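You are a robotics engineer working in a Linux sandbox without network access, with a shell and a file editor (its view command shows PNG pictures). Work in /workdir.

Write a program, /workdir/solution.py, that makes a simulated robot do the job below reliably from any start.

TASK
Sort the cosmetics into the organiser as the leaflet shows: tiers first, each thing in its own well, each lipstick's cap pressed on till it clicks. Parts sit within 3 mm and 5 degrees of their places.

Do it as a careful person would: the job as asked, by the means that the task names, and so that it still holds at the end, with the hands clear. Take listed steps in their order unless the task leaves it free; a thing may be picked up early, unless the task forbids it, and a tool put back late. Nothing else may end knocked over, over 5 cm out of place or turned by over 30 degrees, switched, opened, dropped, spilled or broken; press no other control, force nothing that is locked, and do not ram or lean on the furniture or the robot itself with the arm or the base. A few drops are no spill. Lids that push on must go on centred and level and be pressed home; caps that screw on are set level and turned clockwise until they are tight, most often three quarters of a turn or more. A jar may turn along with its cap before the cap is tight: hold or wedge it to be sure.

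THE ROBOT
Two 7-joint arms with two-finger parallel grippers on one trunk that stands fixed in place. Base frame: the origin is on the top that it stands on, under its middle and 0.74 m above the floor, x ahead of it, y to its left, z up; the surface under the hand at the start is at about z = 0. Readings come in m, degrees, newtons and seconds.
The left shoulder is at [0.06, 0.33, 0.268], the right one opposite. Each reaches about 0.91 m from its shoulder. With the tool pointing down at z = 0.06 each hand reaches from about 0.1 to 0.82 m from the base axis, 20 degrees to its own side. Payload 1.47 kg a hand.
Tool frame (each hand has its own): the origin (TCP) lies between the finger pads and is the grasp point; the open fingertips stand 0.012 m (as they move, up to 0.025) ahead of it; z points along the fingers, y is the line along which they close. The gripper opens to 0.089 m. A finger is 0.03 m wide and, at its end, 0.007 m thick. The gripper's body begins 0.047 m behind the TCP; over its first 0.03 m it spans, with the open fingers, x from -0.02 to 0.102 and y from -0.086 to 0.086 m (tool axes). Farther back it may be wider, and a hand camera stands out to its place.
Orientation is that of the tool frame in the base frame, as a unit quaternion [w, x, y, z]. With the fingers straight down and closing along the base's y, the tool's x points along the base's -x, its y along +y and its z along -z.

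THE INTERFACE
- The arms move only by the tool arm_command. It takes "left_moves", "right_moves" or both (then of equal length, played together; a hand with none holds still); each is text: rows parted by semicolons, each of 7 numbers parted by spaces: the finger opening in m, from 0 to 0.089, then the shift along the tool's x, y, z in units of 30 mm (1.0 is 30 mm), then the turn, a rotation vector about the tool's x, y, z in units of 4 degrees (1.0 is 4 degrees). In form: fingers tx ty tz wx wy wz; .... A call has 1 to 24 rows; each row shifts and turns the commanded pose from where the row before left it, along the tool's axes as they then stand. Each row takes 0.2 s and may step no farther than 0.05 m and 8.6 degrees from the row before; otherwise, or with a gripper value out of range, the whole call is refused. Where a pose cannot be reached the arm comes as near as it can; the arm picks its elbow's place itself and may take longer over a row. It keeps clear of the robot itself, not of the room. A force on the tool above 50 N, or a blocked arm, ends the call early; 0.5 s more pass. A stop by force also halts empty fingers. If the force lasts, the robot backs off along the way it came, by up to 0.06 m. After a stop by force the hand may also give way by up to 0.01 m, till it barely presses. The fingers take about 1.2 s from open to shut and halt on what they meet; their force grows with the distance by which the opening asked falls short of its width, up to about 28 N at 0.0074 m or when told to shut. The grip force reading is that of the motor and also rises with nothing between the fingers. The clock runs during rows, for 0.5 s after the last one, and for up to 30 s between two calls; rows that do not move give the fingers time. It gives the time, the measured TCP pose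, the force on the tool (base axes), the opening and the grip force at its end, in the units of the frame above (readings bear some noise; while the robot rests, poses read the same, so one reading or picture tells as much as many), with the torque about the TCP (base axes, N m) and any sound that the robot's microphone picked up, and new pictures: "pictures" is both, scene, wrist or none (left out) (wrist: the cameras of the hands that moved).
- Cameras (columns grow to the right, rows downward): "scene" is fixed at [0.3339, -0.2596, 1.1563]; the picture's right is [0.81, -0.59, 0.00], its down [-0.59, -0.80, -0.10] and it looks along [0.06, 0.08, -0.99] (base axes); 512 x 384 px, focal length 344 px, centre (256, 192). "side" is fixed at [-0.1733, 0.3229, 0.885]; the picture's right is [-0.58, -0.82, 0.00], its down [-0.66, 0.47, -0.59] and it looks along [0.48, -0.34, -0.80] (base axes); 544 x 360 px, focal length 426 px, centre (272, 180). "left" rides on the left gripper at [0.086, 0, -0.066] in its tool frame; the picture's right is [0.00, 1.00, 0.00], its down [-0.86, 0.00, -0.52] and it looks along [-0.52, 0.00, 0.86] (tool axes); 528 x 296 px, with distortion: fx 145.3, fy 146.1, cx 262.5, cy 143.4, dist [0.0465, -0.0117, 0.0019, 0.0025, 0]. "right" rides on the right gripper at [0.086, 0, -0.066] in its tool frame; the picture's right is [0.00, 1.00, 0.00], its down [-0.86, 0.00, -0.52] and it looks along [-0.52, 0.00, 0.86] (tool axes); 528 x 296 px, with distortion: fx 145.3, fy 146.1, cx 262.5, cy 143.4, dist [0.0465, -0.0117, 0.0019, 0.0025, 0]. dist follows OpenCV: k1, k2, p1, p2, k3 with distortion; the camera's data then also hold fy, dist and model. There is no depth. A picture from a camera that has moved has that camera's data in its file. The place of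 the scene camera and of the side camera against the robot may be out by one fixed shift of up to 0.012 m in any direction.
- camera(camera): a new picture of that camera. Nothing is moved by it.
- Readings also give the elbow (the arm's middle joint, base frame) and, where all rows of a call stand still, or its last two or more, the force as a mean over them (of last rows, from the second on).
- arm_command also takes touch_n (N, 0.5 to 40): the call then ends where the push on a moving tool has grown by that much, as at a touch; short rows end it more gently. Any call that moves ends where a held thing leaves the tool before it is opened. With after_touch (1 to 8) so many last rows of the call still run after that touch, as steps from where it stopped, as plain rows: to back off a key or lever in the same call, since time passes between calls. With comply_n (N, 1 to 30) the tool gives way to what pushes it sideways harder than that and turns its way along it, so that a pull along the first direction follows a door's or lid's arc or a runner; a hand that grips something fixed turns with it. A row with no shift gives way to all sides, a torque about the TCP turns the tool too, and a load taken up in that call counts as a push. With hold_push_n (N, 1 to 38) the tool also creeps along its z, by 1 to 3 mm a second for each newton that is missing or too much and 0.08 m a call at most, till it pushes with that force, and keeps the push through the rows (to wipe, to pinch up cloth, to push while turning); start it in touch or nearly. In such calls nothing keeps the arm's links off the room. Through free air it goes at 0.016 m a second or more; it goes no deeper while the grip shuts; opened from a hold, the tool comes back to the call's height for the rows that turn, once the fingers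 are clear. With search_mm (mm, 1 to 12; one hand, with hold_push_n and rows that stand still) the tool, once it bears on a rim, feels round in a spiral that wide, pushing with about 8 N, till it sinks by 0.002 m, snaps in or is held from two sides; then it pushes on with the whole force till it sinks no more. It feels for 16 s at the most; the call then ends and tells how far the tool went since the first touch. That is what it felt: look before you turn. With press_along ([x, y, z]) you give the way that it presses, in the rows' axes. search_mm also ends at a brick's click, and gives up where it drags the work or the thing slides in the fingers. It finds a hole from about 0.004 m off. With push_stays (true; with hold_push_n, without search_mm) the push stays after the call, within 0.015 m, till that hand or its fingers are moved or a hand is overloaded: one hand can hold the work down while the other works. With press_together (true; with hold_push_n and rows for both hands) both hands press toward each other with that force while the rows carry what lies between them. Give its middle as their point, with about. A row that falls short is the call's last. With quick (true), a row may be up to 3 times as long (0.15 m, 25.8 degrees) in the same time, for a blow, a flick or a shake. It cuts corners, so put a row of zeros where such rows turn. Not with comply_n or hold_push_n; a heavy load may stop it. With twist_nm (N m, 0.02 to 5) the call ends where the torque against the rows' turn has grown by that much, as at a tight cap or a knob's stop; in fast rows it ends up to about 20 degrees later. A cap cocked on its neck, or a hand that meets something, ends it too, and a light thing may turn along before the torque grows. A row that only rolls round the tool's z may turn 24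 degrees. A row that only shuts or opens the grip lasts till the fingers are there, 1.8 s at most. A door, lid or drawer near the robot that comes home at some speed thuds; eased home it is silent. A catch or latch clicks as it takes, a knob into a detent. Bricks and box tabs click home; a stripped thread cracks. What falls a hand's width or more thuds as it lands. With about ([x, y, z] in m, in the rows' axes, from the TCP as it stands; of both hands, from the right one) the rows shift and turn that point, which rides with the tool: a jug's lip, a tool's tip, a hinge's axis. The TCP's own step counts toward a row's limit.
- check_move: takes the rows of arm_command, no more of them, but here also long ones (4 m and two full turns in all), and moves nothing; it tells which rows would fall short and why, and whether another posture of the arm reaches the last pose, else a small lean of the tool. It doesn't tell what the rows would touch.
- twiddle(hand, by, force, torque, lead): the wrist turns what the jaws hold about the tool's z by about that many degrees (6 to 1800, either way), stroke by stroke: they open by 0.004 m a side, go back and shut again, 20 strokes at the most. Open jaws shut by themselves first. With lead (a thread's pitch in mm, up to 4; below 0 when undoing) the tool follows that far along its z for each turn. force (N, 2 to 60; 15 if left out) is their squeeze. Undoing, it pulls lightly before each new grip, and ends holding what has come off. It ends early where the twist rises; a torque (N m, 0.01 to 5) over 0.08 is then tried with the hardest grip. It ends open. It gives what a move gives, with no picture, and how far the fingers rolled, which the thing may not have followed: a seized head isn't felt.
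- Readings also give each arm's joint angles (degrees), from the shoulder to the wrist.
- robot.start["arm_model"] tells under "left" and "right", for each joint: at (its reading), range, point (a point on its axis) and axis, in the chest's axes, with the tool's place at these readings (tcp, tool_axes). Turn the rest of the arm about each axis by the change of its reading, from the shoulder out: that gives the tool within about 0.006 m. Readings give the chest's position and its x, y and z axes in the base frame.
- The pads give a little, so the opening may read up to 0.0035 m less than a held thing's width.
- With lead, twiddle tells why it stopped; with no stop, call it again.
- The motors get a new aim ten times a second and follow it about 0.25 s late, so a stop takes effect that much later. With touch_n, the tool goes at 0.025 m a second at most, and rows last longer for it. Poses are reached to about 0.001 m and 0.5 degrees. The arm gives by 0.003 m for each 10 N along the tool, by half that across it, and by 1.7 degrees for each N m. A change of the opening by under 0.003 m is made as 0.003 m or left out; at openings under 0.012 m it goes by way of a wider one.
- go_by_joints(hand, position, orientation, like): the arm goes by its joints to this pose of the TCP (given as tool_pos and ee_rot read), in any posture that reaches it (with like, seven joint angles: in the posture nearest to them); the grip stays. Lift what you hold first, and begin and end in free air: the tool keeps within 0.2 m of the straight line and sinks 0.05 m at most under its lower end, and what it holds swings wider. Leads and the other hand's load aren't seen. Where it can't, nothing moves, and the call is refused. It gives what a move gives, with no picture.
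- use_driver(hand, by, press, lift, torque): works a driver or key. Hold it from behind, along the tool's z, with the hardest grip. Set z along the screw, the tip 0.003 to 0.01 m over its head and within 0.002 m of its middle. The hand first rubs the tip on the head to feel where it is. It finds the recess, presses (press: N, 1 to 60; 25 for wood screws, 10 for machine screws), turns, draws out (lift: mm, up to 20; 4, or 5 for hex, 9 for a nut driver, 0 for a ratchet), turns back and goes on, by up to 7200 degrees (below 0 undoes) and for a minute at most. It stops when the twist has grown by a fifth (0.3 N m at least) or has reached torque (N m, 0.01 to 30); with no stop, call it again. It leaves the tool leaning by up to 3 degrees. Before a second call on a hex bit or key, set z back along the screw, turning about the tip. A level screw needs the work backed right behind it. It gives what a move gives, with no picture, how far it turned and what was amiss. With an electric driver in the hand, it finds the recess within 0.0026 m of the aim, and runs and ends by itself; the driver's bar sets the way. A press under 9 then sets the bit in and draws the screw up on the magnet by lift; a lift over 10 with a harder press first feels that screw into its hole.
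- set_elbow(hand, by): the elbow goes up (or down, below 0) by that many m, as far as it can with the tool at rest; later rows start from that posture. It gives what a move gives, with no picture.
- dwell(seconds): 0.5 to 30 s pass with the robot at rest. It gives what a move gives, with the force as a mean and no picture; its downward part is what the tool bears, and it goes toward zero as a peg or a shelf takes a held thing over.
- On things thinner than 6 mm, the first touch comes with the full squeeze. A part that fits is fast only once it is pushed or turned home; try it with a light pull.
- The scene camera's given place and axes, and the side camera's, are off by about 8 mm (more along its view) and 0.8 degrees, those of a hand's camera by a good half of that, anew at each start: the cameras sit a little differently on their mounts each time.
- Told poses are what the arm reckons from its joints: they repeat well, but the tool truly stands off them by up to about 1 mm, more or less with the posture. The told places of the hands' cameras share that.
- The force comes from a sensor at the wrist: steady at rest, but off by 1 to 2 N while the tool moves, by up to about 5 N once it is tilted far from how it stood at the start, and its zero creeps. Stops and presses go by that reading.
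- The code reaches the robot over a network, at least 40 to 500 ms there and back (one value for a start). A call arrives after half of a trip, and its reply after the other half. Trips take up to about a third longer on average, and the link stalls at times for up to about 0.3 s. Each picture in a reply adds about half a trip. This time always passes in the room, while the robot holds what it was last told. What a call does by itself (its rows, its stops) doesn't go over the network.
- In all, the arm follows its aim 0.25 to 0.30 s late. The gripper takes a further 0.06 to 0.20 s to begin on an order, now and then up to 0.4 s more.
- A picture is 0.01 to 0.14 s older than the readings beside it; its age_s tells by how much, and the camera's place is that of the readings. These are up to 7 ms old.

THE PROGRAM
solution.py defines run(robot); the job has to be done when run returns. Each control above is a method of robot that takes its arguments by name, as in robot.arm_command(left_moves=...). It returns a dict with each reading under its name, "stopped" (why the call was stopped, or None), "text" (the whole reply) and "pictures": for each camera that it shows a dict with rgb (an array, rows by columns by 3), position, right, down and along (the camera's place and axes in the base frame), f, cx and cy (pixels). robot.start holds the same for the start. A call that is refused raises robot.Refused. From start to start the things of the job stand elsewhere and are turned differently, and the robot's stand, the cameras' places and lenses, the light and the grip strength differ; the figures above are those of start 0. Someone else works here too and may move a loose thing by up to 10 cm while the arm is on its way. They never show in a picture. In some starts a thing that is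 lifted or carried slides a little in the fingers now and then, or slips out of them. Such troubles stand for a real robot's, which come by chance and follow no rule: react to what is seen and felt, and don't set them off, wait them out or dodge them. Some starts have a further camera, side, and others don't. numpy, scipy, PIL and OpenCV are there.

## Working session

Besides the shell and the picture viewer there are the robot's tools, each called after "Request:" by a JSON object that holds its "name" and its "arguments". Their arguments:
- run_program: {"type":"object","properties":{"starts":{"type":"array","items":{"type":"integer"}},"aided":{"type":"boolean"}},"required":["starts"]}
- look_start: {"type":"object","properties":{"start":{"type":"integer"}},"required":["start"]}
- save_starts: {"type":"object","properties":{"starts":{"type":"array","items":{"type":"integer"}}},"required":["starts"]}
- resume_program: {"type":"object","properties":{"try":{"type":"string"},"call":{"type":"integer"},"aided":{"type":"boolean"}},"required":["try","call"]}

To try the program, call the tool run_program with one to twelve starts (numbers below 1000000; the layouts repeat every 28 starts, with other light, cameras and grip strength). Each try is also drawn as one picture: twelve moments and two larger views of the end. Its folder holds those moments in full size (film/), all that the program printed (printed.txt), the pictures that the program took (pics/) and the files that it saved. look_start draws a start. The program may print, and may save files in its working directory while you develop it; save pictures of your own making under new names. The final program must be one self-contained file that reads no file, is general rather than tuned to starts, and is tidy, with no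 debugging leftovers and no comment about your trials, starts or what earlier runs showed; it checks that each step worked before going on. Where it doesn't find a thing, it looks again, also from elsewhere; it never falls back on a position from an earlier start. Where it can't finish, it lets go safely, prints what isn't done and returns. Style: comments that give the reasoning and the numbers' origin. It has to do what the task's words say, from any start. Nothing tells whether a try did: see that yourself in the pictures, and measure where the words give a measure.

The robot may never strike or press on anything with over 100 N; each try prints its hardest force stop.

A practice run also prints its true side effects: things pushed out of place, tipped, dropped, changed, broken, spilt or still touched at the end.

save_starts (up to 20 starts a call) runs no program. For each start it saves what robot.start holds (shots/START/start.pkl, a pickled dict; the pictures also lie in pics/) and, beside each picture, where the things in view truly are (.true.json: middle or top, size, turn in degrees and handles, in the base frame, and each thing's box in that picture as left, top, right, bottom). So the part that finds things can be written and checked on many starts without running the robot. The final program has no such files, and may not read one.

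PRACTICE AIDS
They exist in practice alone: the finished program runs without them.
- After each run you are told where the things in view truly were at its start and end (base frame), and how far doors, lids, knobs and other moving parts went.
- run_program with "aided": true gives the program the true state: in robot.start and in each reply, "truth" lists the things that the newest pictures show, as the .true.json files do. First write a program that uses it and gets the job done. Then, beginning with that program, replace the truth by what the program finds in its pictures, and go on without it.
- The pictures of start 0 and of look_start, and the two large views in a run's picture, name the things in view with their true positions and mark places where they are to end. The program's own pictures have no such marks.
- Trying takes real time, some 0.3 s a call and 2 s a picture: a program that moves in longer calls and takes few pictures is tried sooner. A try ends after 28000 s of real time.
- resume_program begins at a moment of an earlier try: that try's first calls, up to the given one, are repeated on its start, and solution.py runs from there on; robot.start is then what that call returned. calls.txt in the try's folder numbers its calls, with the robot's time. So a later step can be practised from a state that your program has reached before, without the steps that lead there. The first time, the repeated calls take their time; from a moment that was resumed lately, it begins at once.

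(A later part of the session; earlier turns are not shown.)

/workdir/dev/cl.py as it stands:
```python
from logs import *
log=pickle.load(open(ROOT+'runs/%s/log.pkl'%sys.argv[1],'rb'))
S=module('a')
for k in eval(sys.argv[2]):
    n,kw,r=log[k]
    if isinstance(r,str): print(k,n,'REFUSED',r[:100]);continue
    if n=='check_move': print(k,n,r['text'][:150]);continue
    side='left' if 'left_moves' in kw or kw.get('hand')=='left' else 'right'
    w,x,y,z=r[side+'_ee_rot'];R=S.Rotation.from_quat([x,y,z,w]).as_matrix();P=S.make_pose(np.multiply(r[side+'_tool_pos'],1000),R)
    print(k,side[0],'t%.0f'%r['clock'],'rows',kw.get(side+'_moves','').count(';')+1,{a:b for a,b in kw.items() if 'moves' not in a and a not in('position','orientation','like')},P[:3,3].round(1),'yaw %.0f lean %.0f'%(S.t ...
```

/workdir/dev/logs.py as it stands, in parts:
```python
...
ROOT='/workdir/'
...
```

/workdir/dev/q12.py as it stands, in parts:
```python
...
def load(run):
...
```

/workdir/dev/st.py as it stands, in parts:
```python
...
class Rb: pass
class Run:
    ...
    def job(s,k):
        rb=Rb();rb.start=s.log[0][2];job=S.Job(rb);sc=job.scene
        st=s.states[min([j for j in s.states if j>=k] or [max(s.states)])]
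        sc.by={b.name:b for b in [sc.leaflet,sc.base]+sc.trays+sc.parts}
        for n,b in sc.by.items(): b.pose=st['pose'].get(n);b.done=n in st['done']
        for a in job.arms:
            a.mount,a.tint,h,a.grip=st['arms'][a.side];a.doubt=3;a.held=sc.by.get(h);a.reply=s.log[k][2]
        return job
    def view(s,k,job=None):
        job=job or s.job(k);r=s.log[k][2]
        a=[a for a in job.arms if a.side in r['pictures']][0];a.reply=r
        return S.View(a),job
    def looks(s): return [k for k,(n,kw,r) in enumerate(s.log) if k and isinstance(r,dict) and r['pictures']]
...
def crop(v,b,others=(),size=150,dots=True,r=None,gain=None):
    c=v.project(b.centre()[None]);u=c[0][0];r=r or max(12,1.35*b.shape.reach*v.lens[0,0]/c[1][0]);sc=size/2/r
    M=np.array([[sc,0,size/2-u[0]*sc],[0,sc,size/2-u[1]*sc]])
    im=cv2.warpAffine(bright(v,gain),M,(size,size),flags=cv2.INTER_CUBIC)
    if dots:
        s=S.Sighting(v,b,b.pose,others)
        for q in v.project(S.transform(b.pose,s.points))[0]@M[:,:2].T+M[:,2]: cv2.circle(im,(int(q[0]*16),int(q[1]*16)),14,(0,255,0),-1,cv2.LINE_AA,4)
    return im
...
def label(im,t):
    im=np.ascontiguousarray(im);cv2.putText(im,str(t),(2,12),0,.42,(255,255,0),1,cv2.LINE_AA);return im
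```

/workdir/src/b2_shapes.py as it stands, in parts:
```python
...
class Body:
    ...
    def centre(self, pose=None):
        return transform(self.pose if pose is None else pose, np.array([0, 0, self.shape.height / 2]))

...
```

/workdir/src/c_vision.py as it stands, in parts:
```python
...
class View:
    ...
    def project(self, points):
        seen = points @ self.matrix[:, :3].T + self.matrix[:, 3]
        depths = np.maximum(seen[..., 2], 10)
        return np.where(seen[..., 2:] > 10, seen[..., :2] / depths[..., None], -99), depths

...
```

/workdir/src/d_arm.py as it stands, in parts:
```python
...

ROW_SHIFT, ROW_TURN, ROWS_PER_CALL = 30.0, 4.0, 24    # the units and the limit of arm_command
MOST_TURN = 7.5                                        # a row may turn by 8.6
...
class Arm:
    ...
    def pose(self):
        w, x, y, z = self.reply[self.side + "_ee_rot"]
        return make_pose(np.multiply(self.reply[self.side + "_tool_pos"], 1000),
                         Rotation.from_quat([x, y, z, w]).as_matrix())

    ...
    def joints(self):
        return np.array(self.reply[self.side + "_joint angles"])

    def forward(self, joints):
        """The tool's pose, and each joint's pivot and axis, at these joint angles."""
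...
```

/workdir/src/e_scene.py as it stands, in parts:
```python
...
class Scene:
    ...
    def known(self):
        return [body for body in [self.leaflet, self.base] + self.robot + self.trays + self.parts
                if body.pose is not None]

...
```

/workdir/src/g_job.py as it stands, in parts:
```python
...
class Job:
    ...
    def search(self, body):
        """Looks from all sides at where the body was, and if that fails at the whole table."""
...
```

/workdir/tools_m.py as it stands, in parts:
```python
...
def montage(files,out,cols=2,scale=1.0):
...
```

Request:
{"name": "run_program", "arguments": {"starts": [0,1,2,5], "aided": true}}

```text
start 0: the program crashed; ended at 2662 s after 1516 calls; force stops 0; side effects: none; picture: runs/017_start0/film.png
truly, at the start (base frame, m): low tier middle [0.333, -0.354, 0.013], turned 3.0 degrees; lipstick middle [0.255, 0.254, 0.038], turned -75.0 degrees; lipstick middle [0.193, 0.238, 0.038], turned -75.0 degrees; lipstick middle [0.225, 0.114, 0.038], turned -75.0 degrees; glitter pot middle [0.209, 0.176, 0.022], turned -75.0 degrees; hair wax pot middle [0.241, 0.052, 0.023], turned -75.0 degrees; middle tier middle [0.351, -0.451, 0.02], turned -12.0 degrees; cologne bottle middle [0.287, 0.13, 0.039], turned -75.0 degrees; primer bottle middle [0.271, 0.192, 0.045], turned -75.0 degrees; foundation bottle middle [0.5, 0.239, 0.047], turned -87.0 degrees; cleansing milk bottle middle [0.507, 0.111, 0.046], turned -87.0 degrees; high tier middle [0.425, -0.587, 0.028], turned 163.0 degrees; hand cream tube middle [0.568, 0.179, 0.053], turned -87.0 degrees; aloe gel bottle middle [0.571, 0.115, 0.06], turned -87.0 degrees; mascara middle [0.504, 0.175, 0.052], turned -87.0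 degrees; blusher brush middle [0.51, 0.047, 0.055], turned -87.0 degrees
truly, at the end (base frame, m): low tier middle [0.277, -0.16, 0.023], turned -90.0 degrees; lipstick middle [0.277, -0.062, 0.054], turned -90.0 degrees; lipstick middle [0.277, -0.111, 0.054], turned -90.0 degrees; lipstick middle [0.277, -0.16, 0.054], turned -90.0 degrees; glitter pot middle [0.277, -0.208, 0.038], turned -90.0 degrees; hair wax pot middle [0.171, -0.151, 0.02], turned 30.0 degrees; middle tier middle [0.328, -0.16, 0.03], turned -90.0 degrees; cologne bottle middle [0.327, -0.062, 0.066], turned -89.0 degrees; primer bottle middle [0.327, -0.128, 0.072], turned -88.0 degrees; foundation bottle middle [0.328, -0.194, 0.073], turned -91.0 degrees; cleansing milk bottle middle [0.327, -0.258, 0.072], turned -91.0 degrees; high tier middle [0.379, -0.16, 0.038], turned -90.0 degrees; hand cream tube middle [0.38, -0.062, 0.093], turned -91.0 degrees; aloe gel bottle middle [0.379, -0.111, 0.1], turned -91.0 degrees; mascara middle [0.38, -0.16, 0.092], turned -90.0 degrees; blusher brush middle [0.38, -0.209, 0.095], turned -91.0 degrees
the middle tier doesn't go into its place
the middle tier doesn't go into its place
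the cologne doesn't go into its place
the middle tier isn't where it was
the left arm can't get there: it found no way there; nothing moved
the left arm can't come down there
the left arm can't come down there
the left arm can't get there: it found no way there; nothing moved
the left arm can't come down there
the left arm can't come down there
the left arm can't get there: it found no way there; nothing moved
the right arm can't get there: it found no way there; nothing moved
the right arm can't come down there
the pink lipstick isn't where it was
the pink lipstick isn't to be seen
the pink cap isn't where it was
the pink cap isn't where it was
the purple lipstick isn't where it was
the purple lipstick isn't to be seen
Traceback (most recent call last):
  File "solution.py", line 1980, in run
    _run(rec)
    ~~~~^^^^^
  File "solution.py", line 1908, in run
    job.sort()
    ~~~~~~~~^^
  File "solution.py", line 1895, in sort
    self.work_on(body, self.finished)
    ~~~~~~~~~~~~^^^^^^^^^^^^^^^^^^^^^
  File "solution.py", line 1872, in work_on
    self.next_step(body)
    ~~~~~~~~~~~~~~^^^^^^
  File "solution.py", line 1851, in next_step
    self.put_home(body)
    ~~~~~~~~~~~~~^^^^^^
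  File "solution.py", line 1825, in put_home
    plan, cost = self.planner.homeward(body)
                 ~~~~~~~~~~~~~~~~~~~~~^^^^^^
  File "solution.py", line 1317, in homeward
    goals = [(body.home() @ turn(z=yaw), 4.0 * (yaw > 0 and body not in self.scene.caps))
              ~~~~~~~~~^^
  File "solution.py", line 305, in home
    return self.holder.pose @ self.seat
           ~~~~~~~~~~~~~~~~~^~~~~~~~~~~
ValueError: matmul: Input operand 0 does not have enough dimensions (has 0, gufunc core with signature (n?,k),(k,m?)->(n?,m?) requires 1)

start 1: the program ran to its end; ended at 2459 s after 1346 calls; force stops 0; side effects: none; picture: runs/017_start1/film.png
truly, at the start (base frame, m): low tier middle [0.376, -0.259, 0.013], turned 0.0 degrees; lipstick middle [0.322, 0.375, 0.038], turned -104.0 degrees; lipstick middle [0.26, 0.39, 0.038], turned -104.0 degrees; lipstick middle [0.229, 0.266, 0.038], turned -104.0 degrees; glitter pot middle [0.244, 0.328, 0.022], turned -104.0 degrees; hair wax pot middle [0.213, 0.204, 0.023], turned -104.0 degrees; middle tier middle [0.381, -0.324, 0.02], turned 1.0 degrees; cologne bottle middle [0.291, 0.25, 0.039], turned -104.0 degrees; primer bottle middle [0.307, 0.312, 0.045], turned -104.0 degrees; foundation bottle middle [0.453, 0.345, 0.047], turned -85.0 degrees; cleansing milk bottle middle [0.465, 0.218, 0.046], turned -85.0 degrees; high tier middle [0.404, -0.426, 0.028], turned 164.0 degrees; hand cream tube middle [0.523, 0.288, 0.053], turned -85.0 degrees; aloe gel bottle middle [0.529, 0.224, 0.06], turned -85.0 degrees; mascara middle [0.459, 0.282, 0.052], turned -85.0 degrees; blusher brush middle [0.471, 0.154, 0.055], turned -85.0 degrees
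truly, at the end (base frame, m): low tier middle [0.277, -0.06, 0.023], turned -90.0 degrees; lipstick middle [0.277, 0.038, 0.054], turned -90.0 degrees; lipstick middle [0.277, -0.011, 0.054], turned -90.0 degrees; lipstick middle [0.277, -0.059, 0.054], turned -90.0 degrees; glitter pot middle [0.278, -0.108, 0.038], turned 91.0 degrees; hair wax pot middle [0.278, -0.158, 0.039], turned -89.0 degrees; middle tier middle [0.328, -0.06, 0.03], turned -90.0 degrees; cologne bottle middle [0.328, 0.038, 0.066], turned -89.0 degrees; primer bottle middle [0.329, -0.027, 0.072], turned -91.0 degrees; foundation bottle middle [0.328, -0.093, 0.073], turned -90.0 degrees; cleansing milk bottle middle [0.328, -0.158, 0.072], turned -90.0 degrees; high tier middle [0.379, -0.06, 0.038], turned -90.0 degrees; hand cream tube middle [0.378, 0.038, 0.093], turned -91.0 degrees; aloe gel bottle middle [0.379, -0.011, 0.1], turned -89.0 degrees; mascara middle [0.379, -0.06, 0.092], turned -91.0 degrees; blusher brush middle [0.379, -0.11, 0.095], turned -91.0 degrees
the high tier doesn't go into its place
the high tier doesn't go into its place
the middle tier isn't where it was
the right arm can't come down there
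the right arm can't come down there
the purple lipstick isn't where it was
the purple lipstick isn't to be seen
the purple lipstick isn't to be seen
the purple lipstick isn't to be seen
the purple lipstick isn't to be seen
not done: purple lipstick, purple cap

start 2: the program ran to its end; ended at 2719 s after 1262 calls; force stops 17, the hardest at 106 N; side effects: none; picture: runs/017_start2/film.png
truly, at the start (base frame, m): low tier middle [0.367, -0.459, 0.013], turned -5.0 degrees; lipstick middle [0.22, 0.172, 0.038], turned -66.0 degrees; lipstick middle [0.162, 0.146, 0.038], turned -66.0 degrees; lipstick middle [0.215, 0.029, 0.038], turned -66.0 degrees; glitter pot middle [0.189, 0.087, 0.022], turned -66.0 degrees; hair wax pot middle [0.242, -0.029, 0.023], turned -66.0 degrees; middle tier middle [0.374, -0.577, 0.02], turned 13.0 degrees; cologne bottle middle [0.273, 0.056, 0.039], turned -66.0 degrees; primer bottle middle [0.247, 0.114, 0.045], turned -66.0 degrees; foundation bottle middle [0.489, 0.142, 0.047], turned -70.0 degrees; cleansing milk bottle middle [0.532, 0.022, 0.046], turned -70.0 degrees; high tier middle [0.286, -0.729, 0.028], turned -17.0 degrees; hand cream tube middle [0.571, 0.104, 0.053], turned -70.0 degrees; aloe gel bottle middle [0.593, 0.044, 0.06], turned -70.0 degrees; mascara middle [0.511, 0.082, 0.052], turned -70.0 degrees; blusher brush middle [0.554, -0.038, 0.055], turned -70.0 degrees
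truly, at the end (base frame, m): low tier middle [0.278, -0.26, 0.023], turned -90.0 degrees; lipstick middle [0.278, -0.161, 0.054], turned 80.0 degrees; lipstick middle [0.278, -0.21, 0.054], turned -91.0 degrees; lipstick middle [0.561, 0.48, 0.035], turned 89.0 degrees; glitter pot middle [0.278, -0.309, 0.038], turned -91.0 degrees; hair wax pot middle [0.278, -0.358, 0.039], turned -91.0 degrees; middle tier middle [0.329, -0.26, 0.03], turned -90.0 degrees; cologne bottle middle [0.328, -0.162, 0.066], turned -90.0 degrees; primer bottle middle [0.328, -0.228, 0.072], turned -175.0 degrees; foundation bottle middle [0.329, -0.293, 0.073], turned -89.0 degrees; cleansing milk bottle middle [0.329, -0.357, 0.072], turned -92.0 degrees; high tier middle [0.379, -0.259, 0.038], turned -90.0 degrees; hand cream tube middle [0.38, -0.162, 0.093], turned -91.0 degrees; aloe gel bottle middle [0.378, -0.211, 0.1], turned -90.0 degrees; mascara middle [0.379, -0.259, 0.092], turned -91.0 degrees; blusher brush middle [0.379, -0.308, 0.095], turned -89.0 degrees
the hand met something over the low tier
the high tier doesn't go into its place
the left arm can't get there: it found no way there; nothing moved
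the left arm can't get there: it found no way there; nothing moved
the left arm can't get there: it found no way there; nothing moved
the left arm can't get there: it found no way there; nothing moved
the left arm can't get there: it found no way there; nothing moved
the left arm can't get there: it found no way there; nothing moved
the right arm can't get there: it found no way there; nothing moved
the right arm can't get there: it found no way there; nothing moved
the right arm can't get there: it found no way there; nothing moved
the primer has slipped out of the fingers
the left arm can't get there: it found no way there; nothing moved
the left arm can't come down there
the right arm can't get there: it found no way there; nothing moved
the right arm can't get there: it found no way there; nothing moved
the right arm can't get there: it found no way there; nothing moved
the red lipstick has slipped out of the fingers
the right arm can't get there: it found no way there; nothing moved
the right arm can't get there: it found no way there; nothing moved
the right arm can't get there: it found no way there; nothing moved
the left arm can't come down there
the purple lipstick isn't where it was
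the left arm met something on its way
the left arm met something on its way
the left arm met something on its way
the left arm met something on its way
the left arm met something on its way
the left arm met something on its way
the left arm met something on its way
the left arm met something on its way
the left arm met something on its way
the left arm met something on its way
the left arm met something on its way
the left arm met something on its way
the left arm met something on its way
the left arm met something on its way
the left arm met something on its way
the left arm met something on its way
the left arm met something on its way
not done: purple lipstick, red cap, pink cap, purple cap

start 5: the program ran to its end; ended at 3806 s after 1868 calls; force stops 0; side effects: none; picture: runs/017_start5/film.png
truly, at the start (base frame, m): low tier middle [0.37, -0.202, 0.013], turned 0.0 degrees; lipstick middle [0.352, 0.411, 0.038], turned -97.0 degrees; lipstick middle [0.289, 0.419, 0.038], turned -97.0 degrees; lipstick middle [0.272, 0.292, 0.038], turned -97.0 degrees; glitter pot middle [0.281, 0.356, 0.022], turned -97.0 degrees; hair wax pot middle [0.264, 0.229, 0.023], turned -97.0 degrees; middle tier middle [0.399, -0.275, 0.02], turned -5.0 degrees; cologne bottle middle [0.336, 0.284, 0.039], turned -97.0 degrees; primer bottle middle [0.344, 0.347, 0.045], turned -97.0 degrees; foundation bottle middle [0.489, 0.392, 0.047], turned -88.0 degrees; cleansing milk bottle middle [0.494, 0.264, 0.046], turned -88.0 degrees; high tier middle [0.47, -0.412, 0.028], turned 171.0 degrees; hand cream tube middle [0.555, 0.331, 0.053], turned -88.0 degrees; aloe gel bottle middle [0.557, 0.267, 0.06], turned -88.0 degrees; mascara middle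 [0.491, 0.328, 0.052], turned -88.0 degrees; blusher brush middle [0.496, 0.2, 0.055], turned -88.0 degrees
truly, at the end (base frame, m): low tier middle [0.277, -0.009, 0.023], turned -90.0 degrees; lipstick middle [0.277, 0.04, 0.054], turned -90.0 degrees; lipstick middle [0.277, -0.009, 0.054], turned -89.0 degrees; glitter pot middle [0.276, -0.058, 0.038], turned 92.0 degrees; hair wax pot middle [0.276, -0.108, 0.039], turned -90.0 degrees; middle tier middle [0.328, -0.01, 0.03], turned -90.0 degrees; cologne bottle middle [0.328, 0.088, 0.066], turned -89.0 degrees; primer bottle middle [0.328, 0.024, 0.072], turned -90.0 degrees; foundation bottle middle [0.329, -0.042, 0.073], turned -90.0 degrees; cleansing milk bottle middle [0.328, -0.108, 0.072], turned -90.0 degrees; high tier middle [0.379, -0.009, 0.038], turned -90.0 degrees; hand cream tube middle [0.379, 0.089, 0.093], turned -92.0 degrees; aloe gel bottle middle [0.379, 0.04, 0.1], turned -90.0 degrees; mascara middle [0.379, -0.009, 0.092], turned -93.0 degrees; blusher brush middle [0.379, -0.059, 0.095], turned -90.0 degrees; kabuki brush middle [0.379, -0.107, 0.086], turned -90.0 degrees
the middle tier has slipped out of the fingers
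the high tier has slipped out of the fingers
the left arm can't get there: it found no way there; nothing moved
the left arm can't get there: it found no way there; nothing moved
the left arm can't get there: it found no way there; nothing moved
the left arm can't get there: it found no way there; nothing moved
the left arm can't get there: it found no way there; nothing moved
the left arm can't get there: it found no way there; nothing moved
the left arm can't get there: it found no way there; nothing moved
the left arm can't get there: it found no way there; nothing moved
the left arm can't get there: it found no way there; nothing moved
the pink cap has slipped out of the fingers
the left arm can't come down there
the purple lipstick isn't where it was
the purple lipstick isn't to be seen
the purple lipstick isn't to be seen
the purple lipstick isn't to be seen
the purple lipstick isn't to be seen
the purple lipstick isn't to be seen
the pink cap isn't where it was
the pink cap isn't where it was
the pink cap has slipped out of the fingers
the left arm can't get there: it found no way there; nothing moved
the left arm can't get there: it found no way there; nothing moved
not done: purple lipstick, purple cap
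```

```bash
cd /workdir; grep -v -E ' nb |found|confirm|inhand| held' runs/017_start2/notes.txt | cut -c1-125 | awk '$1>1080' | head -60
```

```text
1082 PLAN home pink lipstick right 6.3 [-7.8 .00 48.6] -.95 -180 -.00
1083 travel right [354 -637 201] -60.0 room 99.0 1 gap .64 .35 dq 65.8 
1093 width pink lipstick 20.8 20.9 33.0
1097 travel right [279 -203 222] -270 room 18.5 1 gap 1.19 .31 dq 61.7 
1107 insert pink lipstick [.11 .95 .00]
1110 HOME pink lipstick [-.12 .19 -.00]
1112 PLAN home purple lipstick left 4.1 [-.00 -.00 45.1] -1.00 90.0 -.00
1114 travel right [130 -700 300] -260 room 99.0 1 gap 1.87 .22 dq 12.7 
1117 travel left [215 30.0 199] 24.8 room 64.5 1 gap 2.23 .64 dq 12.4 
1127 width purple lipstick 20.8 21.0 33.0
1130 travel left [280 -259 219] .35 room 57.7 1 gap 39.7 3.1 dq 13.2 
1130 BY JOINTS [77.5 24.4 -11.2 86.6 4.9 69.7 -111] [69.6 32.6 .00 73.4 .02 73.9 -110]
1133 TROUBLE the left arm can't come down there
1136 travel left [560 480 219] -180 room 99.0 1 gap .42 .23 dq 47.0 
1142 down purple lipstick [.17 -.02 -.00]
1144 PLAN home purple lipstick left 3.4 [2.01 -7.5 48.6] -.95 -255 -.00
1145 travel left [567 482 201] -165 room 99.0 1 gap .64 .31 dq 42.0 
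1147 TROUBLE the purple lipstick isn't where it was
1150 travel left [627 480 186] -180 room 99.0 1 gap 1.33 .16 dq 41.1 
1155 travel left [581 544 186] -108 room 99.0 1 gap 47.4 23.0 dq 50.0 stopped in row 10 (left hand): the force on the tool pa
1155 TROUBLE the left arm met something on its way
1157 travel left [627 480 186] -180 room 99.0 1 gap .52 .28 dq 40.8 
1162 travel left [581 544 186] -108 room 99.0 1 gap 47.3 22.6 dq 49.8 stopped in row 10 (left hand): the force on the tool pa
1162 TROUBLE the left arm met something on its way
1164 travel left [627 480 186] -180 room 99.0 1 gap .88 .41 dq 38.4 
1169 travel left [581 544 186] -108 room 99.0 1 gap 46.7 22.8 dq 48.9 stopped in row 10 (left hand): the force on the tool pa
1169 TROUBLE the left arm met something on its way
1171 travel left [627 480 186] -180 room 99.0 1 gap 1.43 .41 dq 37.7 
1176 travel left [581 544 186] -108 room 99.0 1 gap 48.5 22.4 dq 48.6 stopped in row 10 (left hand): the force on the tool pa
1176 TROUBLE the left arm met something on its way
1178 travel left [627 480 186] -180 room 99.0 1 gap 2.04 .32 dq 37.2 
1183 travel left [581 544 186] -108 room 99.0 1 gap 49.7 22.3 dq 48.4 stopped in row 10 (left hand): the force on the tool pa
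1183 TROUBLE the left arm met something on its way
1185 travel left [627 480 186] -180 room 99.0 1 gap .63 .16 dq 37.1 
1190 travel left [581 544 186] -108 room 99.0 1 gap 46.7 23.2 dq 46.5 stopped in row 10 (left hand): the force on the tool pa
1190 TROUBLE the left arm met something on its way
1192 travel left [627 480 186] -180 room 99.0 1 gap 1.04 .16 dq 35.3 
1197 travel left [581 544 186] -108 room 99.0 1 gap 47.7 22.6 dq 46.1 stopped in row 10 (left hand): the force on the tool pa
1197 TROUBLE the left arm met something on its way
1199 travel left [627 480 186] -180 room 99.0 1 gap 1.84 .11 dq 34.8 
1204 travel left [581 544 186] -108 room 99.0 1 gap 46.9 23.5 dq 44.2 stopped in row 10 (left hand): the force on the tool pa
1204 TROUBLE the left arm met something on its way
1206 travel left [627 480 186] -180 room 99.0 1 gap .76 .32 dq 33.1 
1211 travel left [581 544 186] -108 room 99.0 1 gap 48.3 22.4 dq 42.7 stopped in row 10 (left hand): the force on the tool pa
1211 TROUBLE the left arm met something on its way
1213 travel left [627 480 186] -180 room 99.0 1 gap 1.19 .11 dq 31.7 
1218 travel left [581 544 186] -108 room 99.0 1 gap 46.4 23.1 dq 41.6 stopped in row 10 (left hand): the force on the tool pa
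1218 TROUBLE the left arm met something on its way
1220 travel left [627 480 186] -180 room 99.0 1 gap 1.19 .32 dq 30.6 
1225 travel left [581 544 186] -108 room 99.0 1 gap 47.8 22.7 dq 40.6 stopped in row 10 (left hand): the force on the tool pa
1225 TROUBLE the left arm met something on its way
1227 travel left [627 480 186] -180 room 99.0 1 gap 1.21 .26 dq 29.7 
1232 travel left [581 544 186] -108 room 99.0 1 gap 47.3 22.9 dq 39.2 stopped in row 10 (left hand): the force on the tool pa
1232 TROUBLE the left arm met something on its way
1234 travel left [627 480 186] -180 room 99.0 1 gap .80 .26 dq 28.5 
1239 travel left [581 544 186] -108 room 99.0 1 gap 48.3 22.6 dq 38.5 stopped in row 10 (left hand): the force on the tool pa
1239 TROUBLE the left arm met something on its way
1241 travel left [627 480 186] -180 room 99.0 1 gap .90 .11 dq 27.8 
1246 travel left [581 544 186] -108 room 99.0 1 gap 47.3 23.1 dq 37.5 stopped in row 10 (left hand): the force on the tool pa
1246 TROUBLE the left arm met something on its way
```

```bash
cd /workdir; for r in 0 1 2 5; do echo == $r; grep -B1 -h 'BY JOINTS' runs/017_start$r/notes.txt | grep -v '^--' | paste - - | sed 's/room.*gap/gap/; s/BY JOINTS//; s/travel//' | cut -c1-170 | head -9; done
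```

```text
== 0
58  right [260 -650 230] -90.0 gap .82 .18 dq 82.4 	58  [24.4 -53.9 -63.0 131 -46.2 83.9 -108] [-58.0 -17.7 -.00 135 .00 63.0 -148]
780  left [169 -151 199] 45.0 gap 41.8 14.5 dq 25.6 	780  [51.6 12.6 24.1 107 -5.9 61.2 -42.4] [77.2 6.1 .00 115 -.01 59.3 -57.8]
869  left [278 -257 220] -.09 gap 1.72 .50 dq 20.4 	870  [55.8 34.1 20.4 73.3 -11.4 75.2 -104] [69.6 32.1 .03 74.2 .24 73.8 -111]
875  left [170 -150 220] 90.0 gap 129 72.5 dq 78.2 	875  [70.1 25.5 1.20 77.2 -.20 77.4 -91.2] [77.1 4.6 .00 113 .06 62.2 -13.0]
889  left [174 -157 200] -240 gap .60 .49 dq 3.0 	890  [71.7 21.1 3.3 92.4 3.7 83.7 14.0] [74.5 21.3 .25 92.0 4.4 84.1 13.6]
894  left [174 -157 280] -60.0 gap 66.5 180 dq 175 it fell short	894  [71.7 20.6 3.5 90.9 3.7 85.6 14.2] [57.0 21.2 22.5 80.8 -2.12 96.5 -161]
900  left [170 -158 240] 90.0 gap 124 138 dq 132 	900  [53.4 25.4 32.2 63.5 -4.4 106 -142] [79.1 20.5 -.17 86.5 -3.4 90.6 -10.6]
905  left [166 -156 200] 60.0 gap 91.2 28.9 dq 23.5 	905  [75.0 20.4 5.5 78.5 -5.4 98.9 -10.5] [83.2 18.0 -.54 97.3 -10.8 79.3 -34.0]
943  right [192 237 199] 14.7 gap 30.5 1.60 dq 37.8 	943  [42.6 22.8 37.8 97.3 -15.3 64.9 -108] [76.9 23.0 -.00 91.6 -.00 65.4 -118]
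== 1
770  right [212 204 197] -14.3 gap 148 25.0 dq 102 	770  [176 -51.3 -91.6 99.4 -52.0 82.8 -48.7] [74.1 17.7 .00 99.4 .01 62.9 -91.6]
875  right [228 266 199] -14.3 gap 23.4 3.6 dq 34.2 	875  [47.4 33.9 34.2 80.5 -19.3 71.2 -79.0] [74.2 30.8 .00 79.6 .01 69.6 -91.5]
881  right [228 266 199] -44.3 gap .72 .42 dq 93.5 	881  [29.6 70.0 93.5 74.7 -71.8 98.6 -29.2] [74.2 30.8 .00 79.6 .01 69.6 -61.5]
1078  right [260 -650 230] -90.0 gap 2.25 .48 dq 82.5 	1078  [24.5 -53.9 -62.9 131 -46.3 83.5 -108] [-58.0 -17.7 .00 135 .01 63.1 -148]
1240  right [260 -650 230] -90.0 gap 1.50 .26 dq 89.9 	1240  [31.9 -64.8 -63.0 129 -53.8 93.1 -102] [-58.0 -17.7 .00 135 .01 63.1 -148]
== 2
58  right [260 -650 230] -90.0 gap 1.40 .40 dq 89.2 	58  [31.2 -65.2 -62.6 130 -53.8 93.1 -102] [-58.0 -17.7 .00 135 -.00 63.0 -148]
256  left [132 -188 279] -180 gap 102 115 dq 139 	256  [54.6 -5.3 36.0 115 5.1 64.5 -19.4] [105 14.4 -2.22 103 -52.8 84.2 119]
260  left [151 -188 239] -.27 gap 126 72.5 dq 80.8 it fell short	260  [54.6 -5.4 35.9 115 5.1 64.5 -19.4] [80.1 10.3 .00 103 -.00 67.2 -100]
264  left [151 -188 239] -180 gap 126 108 dq 99.2 it fell short	264  [54.6 -5.4 35.9 115 5.1 64.5 -19.4] [80.1 10.3 .00 102 -.00 67.2 79.8]
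270  left [151 -188 196] -90.3 gap 145 162 dq 180 it fell short	270  [54.6 -5.4 35.9 115 5.1 64.5 -19.4] [119 16.2 -42.8 107 12.4 61.7 161]
275  left [144 -188 242] -180 gap 119 109 dq 121 it fell short	275  [54.6 -5.3 35.9 115 5.1 64.5 -19.4] [91.6 9.6 -.92 106 -27.1 67.4 102]
279  left [157 -188 242] -.27 gap 131 74.5 dq 98.0 it fell short	279  [54.6 -5.3 35.9 115 5.1 64.5 -19.4] [68.2 16.8 1.31 94.7 23.4 78.9 -117]
283  left [130 700 300] -100 gap 852 172 dq 134 it fell short	283  [54.6 -5.3 35.9 115 5.1 64.5 -19.4] [-79.2 -19.9 .00 125 .00 74.9 .74]
288  right [494 -461 146] 8.8 gap 1.75 .25 dq 103 	288  [-120 -13.1 101 128 16.5 50.8 142] [-16.8 2.81 -.00 128 -.00 49.2 154]
== 5
120  right [328 -10.6 186] -270 gap 284 84.5 dq 121 it fell short	120  [26.9 -14.2 -18.2 152 -6.4 41.9 19.5] [50.0 -7.0 .00 132 -.19 55.3 140]
181  right [379 -9.6 202] -90.1 gap 421 98.9 dq 42.7 it fell short	181  [2.50 .00 -13.7 137 -.50 42.9 -2.00] [45.2 -1.47 .01 123 -.36 58.7 -44.5]
260  left [200 -240 163] -150 gap 34.0 20.6 dq 22.4 	260  [69.7 26.4 4.1 92.9 -2.70 60.6 84.1] [76.4 25.8 -.04 93.4 -.38 60.9 106]
264  left [200 -240 163] -240 gap 62.1 67.7 dq 66.4 	264  [69.4 23.7 4.8 87.9 -2.70 68.3 82.5] [76.2 25.4 .01 94.1 .07 60.1 16.1]
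268  left [200 -240 163] -210 gap 97.5 32.5 dq 31.5 	268  [68.9 22.6 5.9 82.9 -2.90 74.2 77.8] [76.3 25.4 -.02 94.1 -.17 60.2 46.3]
273  left [200 -240 283] -30.0 gap 56.4 80.1 dq 83.2 it fell short	273  [63.5 24.9 17.1 66.9 -6.7 88.8 -50.7] [76.2 22.8 .01 77.9 .09 79.7 -134]
278  left [200 -240 203] 90.0 gap 126 22.2 dq 20.3 	278  [67.6 23.4 11.1 70.2 -3.9 86.2 -34.1] [76.2 23.4 -.00 90.3 -.03 65.9 -13.8]
282  left [200 -240 163] -120 gap 196 153 dq 151 	282  [69.7 25.2 9.1 62.3 -3.7 92.1 -15.0] [76.4 25.8 -.03 93.3 -.35 61.1 136]
286  left [200 -240 163] -180 gap 201 74.2 dq 73.3 	286  [71.0 25.4 7.1 61.0 -2.90 93.0 3.2] [76.4 25.6 -.04 93.7 -.39 60.6 76.5]
```

```bash
cd /workdir/dev; export OMP_NUM_THREADS=1; python3 cl.py 017_start2 '[1130,1131,1132,1133,1155]' 330; python3 cl.py 017_start0 '[780,781,869,870]' 330; cat > q14.py <<'E'
from st import *
import re,collections
rows=[];why=collections.Counter()
for s in (0,1,2,5):
    log=pickle.load(open(ROOT+'runs/017_start%d/log.pkl'%s,'rb'));rb=Rb();rb.start=log[0][2];job=S.Job(rb)
    for k,(n,kw,r) in enumerate(log):
        if isinstance(r,dict) and n=='check_move' and 'short' in r['text']: why[re.sub(r'[-\d.]+','#',r['text'])[:260]]+=1
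        if not isinstance(r,dict) or n!='arm_command': continue
        a=[a for a in job.arms if a.side+'_moves' in kw][0];a.reply=r
        P,piv,ax=a.forward(a.joints())
        seg=np.linspace(piv[3],piv[5],30);up=np.linspace(piv[1],piv[3],10)
        d=np.hypot(seg[:,0],seg[:,1]);i=d.argmin()
        rows.append((s,k,a.outward,d[i],seg[i,2],np.hypot(up[:,0],up[:,1]).min(),np.hypot(*(piv[5,:2]-[60,-330*a.outward])),*P[:3,3]))
R=np.array(rows);print(why.most_common(4))
print(np.histogram(R[:,3],np.arange(60,300,10)))
o=R[np.argsort(R[:,3])];print(o[:200:14].round())
print(job.arms[0].pivots.round(),job.arms[0].limits.T)
E
python3 q14.py
```

```text
1130 l t2510 rows 10 {} [ 274.6 -219.8  218.6] yaw 3 lean 0 F [0.1 0.7 0.2] w 20.8 
1131 l t2511 rows 5 {} [ 274.7 -219.5  221. ] yaw 3 lean 0 F [0.1 0.6 0.1] w 20.8 
1132 l t2513 rows 1 {'hand': 'left'} [ 279.8 -259.2  274.5] yaw 0 lean 0 F [0.  0.6 0.5] w 20.8 
1133 check_move left hand would fall short: row 1 (row 1: the arm would meet the other arm; short by 0.209 m and 0.0 degrees; another posture of the arm reaches the l
1155 l t2561 rows 10 {} [610.8 507.3 188.7] yaw -130 lean 5 F [0.4 0.8 0.9] w 88.8 stopped in row 10 (left hand): the force on the tool passed its limit at 69 N (the readings are from after the stop); the commanded pose is now the measured one
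780 l t1402 rows 9 {} [ 205.3 -172.4  199.1] yaw 59 lean 0 F [ 0.6 -0.6 -0.2] w 35.3 
781 l t1403 rows 5 {} [ 205.5 -172.9  253.9] yaw 60 lean 0 F [ 0.8 -0.8 -0.5] w 35.3 
869 l t1577 rows 11 {} [ 277.  -257.4  218.1] yaw -0 lean 1 F [ 0.2 -0.5 -0.5] w 36.7 
870 check_move left hand would fall short: row 1 (row 1: the arm would meet the other arm; short by 0.127 m and 0.0 degrees; another posture of the arm reaches the l
[('left hand would fall short: row # (row #: the arm would meet the other arm; short by # m and # degrees; another posture of the arm reaches the last pose)', 8), ('left hand would fall short: row # (row #: the arm would meet the other arm; short by # m and # degrees; no clear posture reaches the last pose from here; it does with the tool turned by [#, #, #] degrees about the base axes)', 4), ('right hand would fall short: row # (row #: the arm would meet the other arm; short by # m and # degrees; another posture of the arm reaches the last pose)', 4)]
(array([  2,  14,  11,   0,  13,   3,  11,  49, 132,  85,  37,  52,  52,  57, 116, 145, 141, 265, 223, 237, 123, 165, 169]), array([ 60,  70,  80,  90, 100, 110, 120, 130, 140, 150, 160, 170, 180, 190, 200, 210, 220, 230, 240, 250, 260, 270, 280, 290]))
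[[   2.  256.    1.   43.  524.  303.  282.   39. -147.  279.]
 [   2.  275.    1.   44.  524.  303.  282.   39. -147.  279.]
 [   5. 1743.    1.   72.  487.  287.  272.   77. -134.  224.]
 [   2.  235.   -1.   84.  419.   84.  602.  380. -259.  156.]
 [   2.  840.    1.  108.  469.  141.  167.  271. -307.  222.]
 [   0.  906.    1.  122.  557.  196.  192.  169. -157.  346.]
 [   0.  883.    1.  132.  494.  267.  272.  170. -150.  220.]
 [   2.  243.   -1.  135.  323.  225.  455.  251. -117.   37.]
 [   0.  746.    1.  138.  523.  278.  271.  170. -151.  261.]
 [   5. 1686.   -1.  140.  426.  204.  460.  300.  -99.  160.]
 [   0.  795.    1.  141.  410.  231.  270.  170. -152.   87.]
 [   5. 1683.   -1.  142.  436.  208.  461.  298. -100.  186.]
 [   5.  277.    1.  142.  498.  155.  213.  208. -240.  420.]
 [   0.  639.    1.  143.  397.  232.  273.  167. -151.   78.]
 [   0.  957.   -1.  145.  443.  191.  206.  193.  237.  105.]]
[[  60. -330.  268.]
 [  60. -330.  268.]
 [ 108. -295.  555.]
 [ 146. -260.  544.]
 [ 406.  -25.  522.]
 [ 406.  -25.  522.]
 [ 462.   27.  425.]] [[-175. -116. -175.   -3. -175.  -95. -175.]
 [ 175.  118.  175.  181.  175.  178.  175.]]
```

View /workdir/start0/pics/000_side.png

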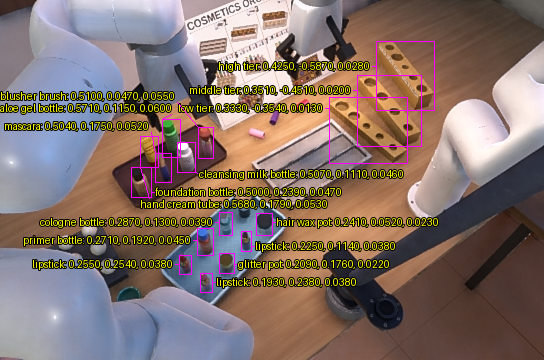

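```bash
cd /workdir/dev; export OMP_NUM_THREADS=1; python3 cl.py 017_start5 '[116,117,118,119,120,121,122,180,181]' 230; cat > q15.py <<'E'
from st import *
nm={'hand cream tube':'tube','aloe gel bottle':'aloe','blusher brush':'blusher','cologne bottle':'cologne','primer bottle':'primer','foundation bottle':'foundation','cleansing milk bottle':'milk','glitter pot':'glitter','hair wax pot':'wax','kabuki brush':'kabuki'}
def true_of(r,name,c):
    T=[t for t in r.get('truth') or [] if nm.get(t['name'],t['name']) in (name,name.split()[-1])]
    return min(T,key=lambda t:np.linalg.norm(np.multiply(t['centre'],1000)-c)) if T else None
if __name__=='__main__':
  for run in sys.argv[1:]:
    log=pickle.load(open(ROOT+'runs/%s/log.pkl'%run,'rb'));st=pickle.load(open(ROOT+'runs/%s/states.pkl'%run,'rb'))
    rb=Rb();rb.start=log[0][2];job=S.Job(rb);by={b.name:b for b in job.scene.parts};names=set();n=0;E=[]
    notes={int(l.split()[0]):l.strip().split('inhand')[1] for l in open(ROOT+'runs/%s/notes.txt'%run) if ' inhand ' in l}
    for k in sorted(notes):
        r=log[k][2];names|={t['name'] for t in r.get('truth') or []}
        for side,(m,_,h,g) in st[k]['arms'].items():
            if h:
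                P=st[k]['pose'][h];c=by[h].centre(P);t=true_of(r,h,c)
                if t is None: continue
                a=[a for a in job.arms if a.side==side][0];a.reply=r
                e=(np.multiply(t['centre'],1000)-c)@a.pose()[:3,:3];n+=1
                if abs(e).max()>1.6 or (t['tilt']>1 and P[2,2]>.9): print(run[4:],k,h,e.round(1),t['tilt'],notes[k])
                else: E.append(e)
    print(n,np.std(E,0),names-set(nm))
E
python3 q15.py 017_start0 017_start1 017_start2 017_start5 | cut -c1-110
```

```text
116 r t245 rows 1 {'touch_n': 5.0} [ 398.5 -275.5   52.1] yaw -185 lean 0 F [-0.3  0.1  0.5] w 58.0 
117 r t246 rows 1 {'touch_n': 5.0} [ 399.6 -275.8   52.1] yaw -186 lean 0 F [-0.4  0.1  0.4] w 58.0 
118 r t248 rows 3 {} [ 399.7 -275.3   52.1] yaw -186 lean 0 F [-1.9  0.1  2.7] w 46.0 
119 r t249 rows 1 {'pictures': 'wrist'} [ 399.7 -275.3   52.1] yaw -186 lean 0 F [-0.9 -0.3  0.4] w 46.0 
120 r t251 rows 12 {} [ 399.6 -275.4  114.2] yaw -186 lean 0 F [-0.4  0.1  0.2] w 29.5 stopped in row 6 (right hand): the held thing left the tool; the commanded pose is now the measured one
121 r t253 rows 5 {} [ 399.2 -275.4  169.1] yaw -186 lean 0 F [ 0.2 -0.1  0.5] w 0.0 
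122 r t254 rows 1 {} [ 399.4 -275.3  168.7] yaw -186 lean 0 F [-0.5  0.   0.2] w 0.0 
180 r t374 rows 1 {'pictures': 'wrist'} [ 469.8 -411.9   67.6] yaw -189 lean 1 F [-0.1  0.5  0.7] w 46.0 
181 r t375 rows 12 {} [ 469.  -412.   114.7] yaw -189 lean 1 F [0.  0.1 0.1] w 22.3 stopped in row 5 (right hand): the held thing left the tool; the commanded pose is now the measured one
start0 134 middle tier [-0.1  0.  -0.1] 3  [1.27 1.41] [.83 -2.18]
start0 145 middle tier [-1.   0.2 -0.4] 2  [.85 .95] [.83 -2.35]
start0 180 middle tier [-0.5 -0.7  0.5] 3  [.63 1.01] [.83 -3.2]
start0 191 middle tier [-1.1 -0.4  0.3] 3  [.79 1.02] [.83 -2.18]
65 [0.58 0.35 0.29] {'middle tier', 'lipstick', 'low tier', 'high tier', 'mascara'}
start1 158 high tier [ 1.7 -1.2 -0.1] 3  [1.30 1.61] [-.83 3.2]
start1 169 high tier [ 1.7 -0.1 -0.2] 3  [1.32 1.63] [-.00 3.0]
start1 201 high tier [ 2.5 -0.8  0.5] 3  [1.30 1.53] [-.83 3.0]
start1 212 high tier [ 1.8 -0.6  0.8] 3  [1.40 1.61] [-.00 3.0]
start1 899 purple lipstick [ 1.7 -0.4  0. ] 0  [.76 .83] [-.99 -.63]
61 [0.55 0.44 0.3 ] {'middle tier', 'lipstick', 'low tier', 'high tier', 'mascara'}
start2 142 middle tier [-2.3 -1.   0. ] 0  [1.20 1.23] [.83 -.00]
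start2 176 high tier [-1.9 -1.3  2.9] 0  [1.28 1.54] [4.0 -.83]
start2 180 high tier [-2.3 -1.6  1.6] 1  [1.27 1.55] [3.2 -1.82]
start2 188 high tier [-2.4 -1.4  1.2] 3  [1.30 1.55] [2.18 -3.2]
start2 200 high tier [-2.   0.1  7.9] 3  [.60 1.25] [8.0 -2.18]
start2 228 high tier [ 0.3  1.8 -0.3] 1  [1.56 1.56] [.83 .00]
start2 752 milk [-1.8 -0.1 -0.1] 0  [1.18 1.18] [-.00 .83]
start2 837 glitter [1.9 0.6 0.1] 0  [.69 .95] [4.0 1.19]
start2 849 glitter [1.7 0.5 0.8] 1  [.59 .97] [3.2 3.7]
64 [0.76 0.75 0.45] {'middle tier', 'lipstick', 'low tier', 'high tier', 'mascara'}
start5 862 glitter [ 1.7 -0.  -0.9] 0  [.22 .30] [-.00 2.18]
50 [0.63 0.37 0.32] {'middle tier', 'lipstick', 'low tier', 'high tier', 'mascara'}
```

```bash
cd /workdir; for r in 0 1 2 5; do echo "== $r"; grep -h -E ' insert |PUSH|SEARCH' runs/017_start$r/notes.txt | python3 -c "
import sys,re
out=[]
for l in sys.stdin:
    k=l.split()[0];v=re.search(r'\[(.*?)\]',l).group(1).split()
    if ' insert ' in l: out.append('%s %s %s'%(k,l.split('insert ')[1].split(' [')[0].replace(' lipstick','L').replace(' tier','T'),v[2]))
    elif 'PUSH' in l: out[-1]+=' P'+v[2]
    else: out[-1]+=' S(%s)'%' '.join(v)
print('; '.join(out))"; done; grep -v -E ' nb |travel|found' runs/017_start1/notes.txt | awk '$1>975 && $1<1060' | cut -c1-110
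```

```text
== 0
99 lowT 11.1 P11.0 S(.68 .68 -.23); 130 middleT 11.2 P6.5 S(.23 -1.06 5.4); 138 middleT 5.7 P5.6 S(.14 -.60 5.5); 176 middleT 11.1 P5.7 S(.59 1.26 5.6); 184 middleT 6.1 P6.1 S(.11 -.15 6.1); 221 middleT .30; 250 highT .08; 459 kabuki 18.9 P18.9 S(-.86 -1.00 -.34); 491 mascara -.70; 520 tube .05; 549 blusher .19; 577 aloe -.60; 607 cologne 8.2 P7.2 S(1.61 -1.20 7.2); 615 cologne 8.8 P7.8 S(1.38 -.71 7.7); 652 cologne -.12; 686 primer .33; 716 milk -.47; 809 foundation 17.2 P.18 S(1.01 -.58 .18); 845 glitter .24; 937 redL .19; 976 pinkL .12; 1200 purpleL -.15; 1231 red cap .99; 1357 pink cap .82
== 1
96 lowT 10.6 P.04 S(.02 -.02 -.06); 125 middleT .35; 154 highT 10.6 P5.9 S(.69 -2.25 5.9); 162 highT 6.3 P6.2 S(.02 .80 6.2); 197 highT 7.5 P7.5 S(.21 .35 7.5); 205 highT 7.3 P7.2 S(-.07 .24 7.3); 241 highT .20; 428 kabuki 19.0 P7.4 S(-.39 1.02 .19); 461 mascara -.29; 491 tube .03; 521 blusher .50; 548 aloe -.30; 579 cologne .18; 609 primer -.27; 639 milk -.21; 725 foundation .42; 757 glitter 14.1 P-.12 S(2.63 .37 -.14); 798 wax 5.7 P5.2 S(.83 .69 5.2); 834 redL 13.5 P.00 S(.91 -.49 .00); 864 pinkL .04; 907 purpleL .57; 1286 red cap 1.38; 1327 pink cap 1.21
== 2
125 lowT -.24; 154 middleT .08; 184 highT 12.9 P7.4 S(.75 1.86 7.4); 192 highT 7.4 P7.4 S(.87 -.45 7.3); 232 highT -.03; 451 kabuki 18.7 P.14 S(.48 -.72 .14); 481 mascara -.23; 514 tube .42; 547 blusher .27; 580 aloe -1.03; 608 cologne -.57; 726 primer .21; 756 milk .23; 786 foundation 18.4 P.08 S(.48 -.39 .07); 884 glitter 13.6 P-.56 S(2.29 -2.08 -.64); 923 wax 4.1; 1039 redL -.05; 1107 pinkL .00
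== 5
99 lowT -.40; 163 middleT .10; 224 highT -.21; 597 kabuki 19.7 P18.7 S(-.02 -.52 .02); 629 mascara -.13; 658 tube -.07; 687 blusher .27; 715 aloe -1.00; 745 cologne -.39; 775 primer .05; 806 milk -.62; 837 foundation 17.3 P-.43 S(1.18 -.07 -.43); 870 glitter -.04; 904 wax -.67; 938 redL -.03; 971 pinkL .06; 1005 purpleL .36; 1507 red cap 1.11; 1848 pink cap .99
1016 stock red cap 1.07
1016 stock pink cap 1.34
1016 stock purple cap 1.06
1016 at home? purple lipstick .64
1016 TROUBLE the purple lipstick isn't to be seen
```

```bash
cd /workdir; for r in 0 1 2 5; do grep -h -E 'confirm' runs/017_start$r/notes.txt | python3 -c "
import sys,re,collections
D=collections.defaultdict(list)
for l in sys.stdin:
    m=re.match(r'(\d+) confirm ([a-z ]+?) (-?[\d.]+) (-?[\d.]+)',l)
    if float(m[4]) and float(m[4])<(.62 if 'tier' not in m[2] else 1): D[m[2]].append('%s:%s'%(m[1],m[4]))
print('$r',dict(D))" | tr -d "'"; done; cd dev; export OMP_NUM_THREADS=1; cat > sh.py <<'E'
from st import *
# sh.py size RUN:body:k,k.. ...
ims=[];size=int(sys.argv[1]);RR={}
for arg in sys.argv[2:]:
    run,name,ks=arg.split(':');R=RR.get(run) or RR.setdefault(run,Run(run))
    for k in map(int,ks.split(',')):
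        k=max(j for j in R.looks() if j<=k)
        v,job=R.view(k);sc=job.scene;b=sc.by[name];j=k
        while b.pose is None: j-=1;b.pose=R.job(j).scene.by[name].pose
        ims.append(label(crop(v,b,sc.known(),size,r=max(25,1.6*b.shape.reach*145/v.project(b.centre()[None])[1][0])),'%s %d'%(run[9:],k)))
montage(ims,'../tmp/a.png',1300//size)
E
grep -h -E 'TROUBLE.*(lipstick|cap|tier) isn.t where' ../runs/017_start?/notes.txt | cut -c1-40
```

```text
0 {high tier: [230:.95, 233:.95, 484:.94, 487:.83, 494:.83], cologne: [631:.56], middle tier: [741:.37], foundation: [787:.59], red lipstick: [940:.57, 1223:.48, 1226:.53], pink lipstick: [979:.44, 1349:.58, 1352:.55], purple lipstick: [1203:.51, 1390:.52, 1393:.42], pink cap: [1256:.35, 1298:.41], purple cap: [1381:.47]}
1 {middle tier: [662:.67], red lipstick: [839:.51, 1279:.52, 1282:.59], purple lipstick: [910:.45], pink lipstick: [1319:.49, 1322:.56]}
2 {high tier: [163:.98, 166:.90], middle tier: [778:.91], glitter: [862:.59], red lipstick: [1023:.51], purple lipstick: [1147:.42]}
5 {kabuki: [602:.55], middle tier: [829:.88], red lipstick: [941:.58, 1499:.49, 1502:.59], pink lipstick: [974:.48, 1840:.47], purple lipstick: [1008:.30], pink cap: [1533:.43, 1575:.44, 1774:.59, 1830:.50]}
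741 TROUBLE the middle tier isn't where 
979 TROUBLE the pink lipstick isn't wher
1256 TROUBLE the pink cap isn't where it
1298 TROUBLE the pink cap isn't where it
1393 TROUBLE the purple lipstick isn't w
662 TROUBLE the middle tier isn't where 
910 TROUBLE the purple lipstick isn't wh
1147 TROUBLE the purple lipstick isn't w
1008 TROUBLE the purple lipstick isn't w
1533 TROUBLE the pink cap isn't where it
1575 TROUBLE the pink cap isn't where it
```

```bash
cd /workdir/dev; export OMP_NUM_THREADS=1; python3 sh.py 260 "017_start0:pink lipstick:979" "017_start1:purple lipstick:910" "017_start2:purple lipstick:1147" "017_start5:purple lipstick:1008" "017_start0:purple lipstick:1393" "017_start0:pink cap:1256,1298" "017_start5:pink cap:1533" "017_start0:middle tier:741" "017_start1:middle tier:662"
```

```text
(no output)
```

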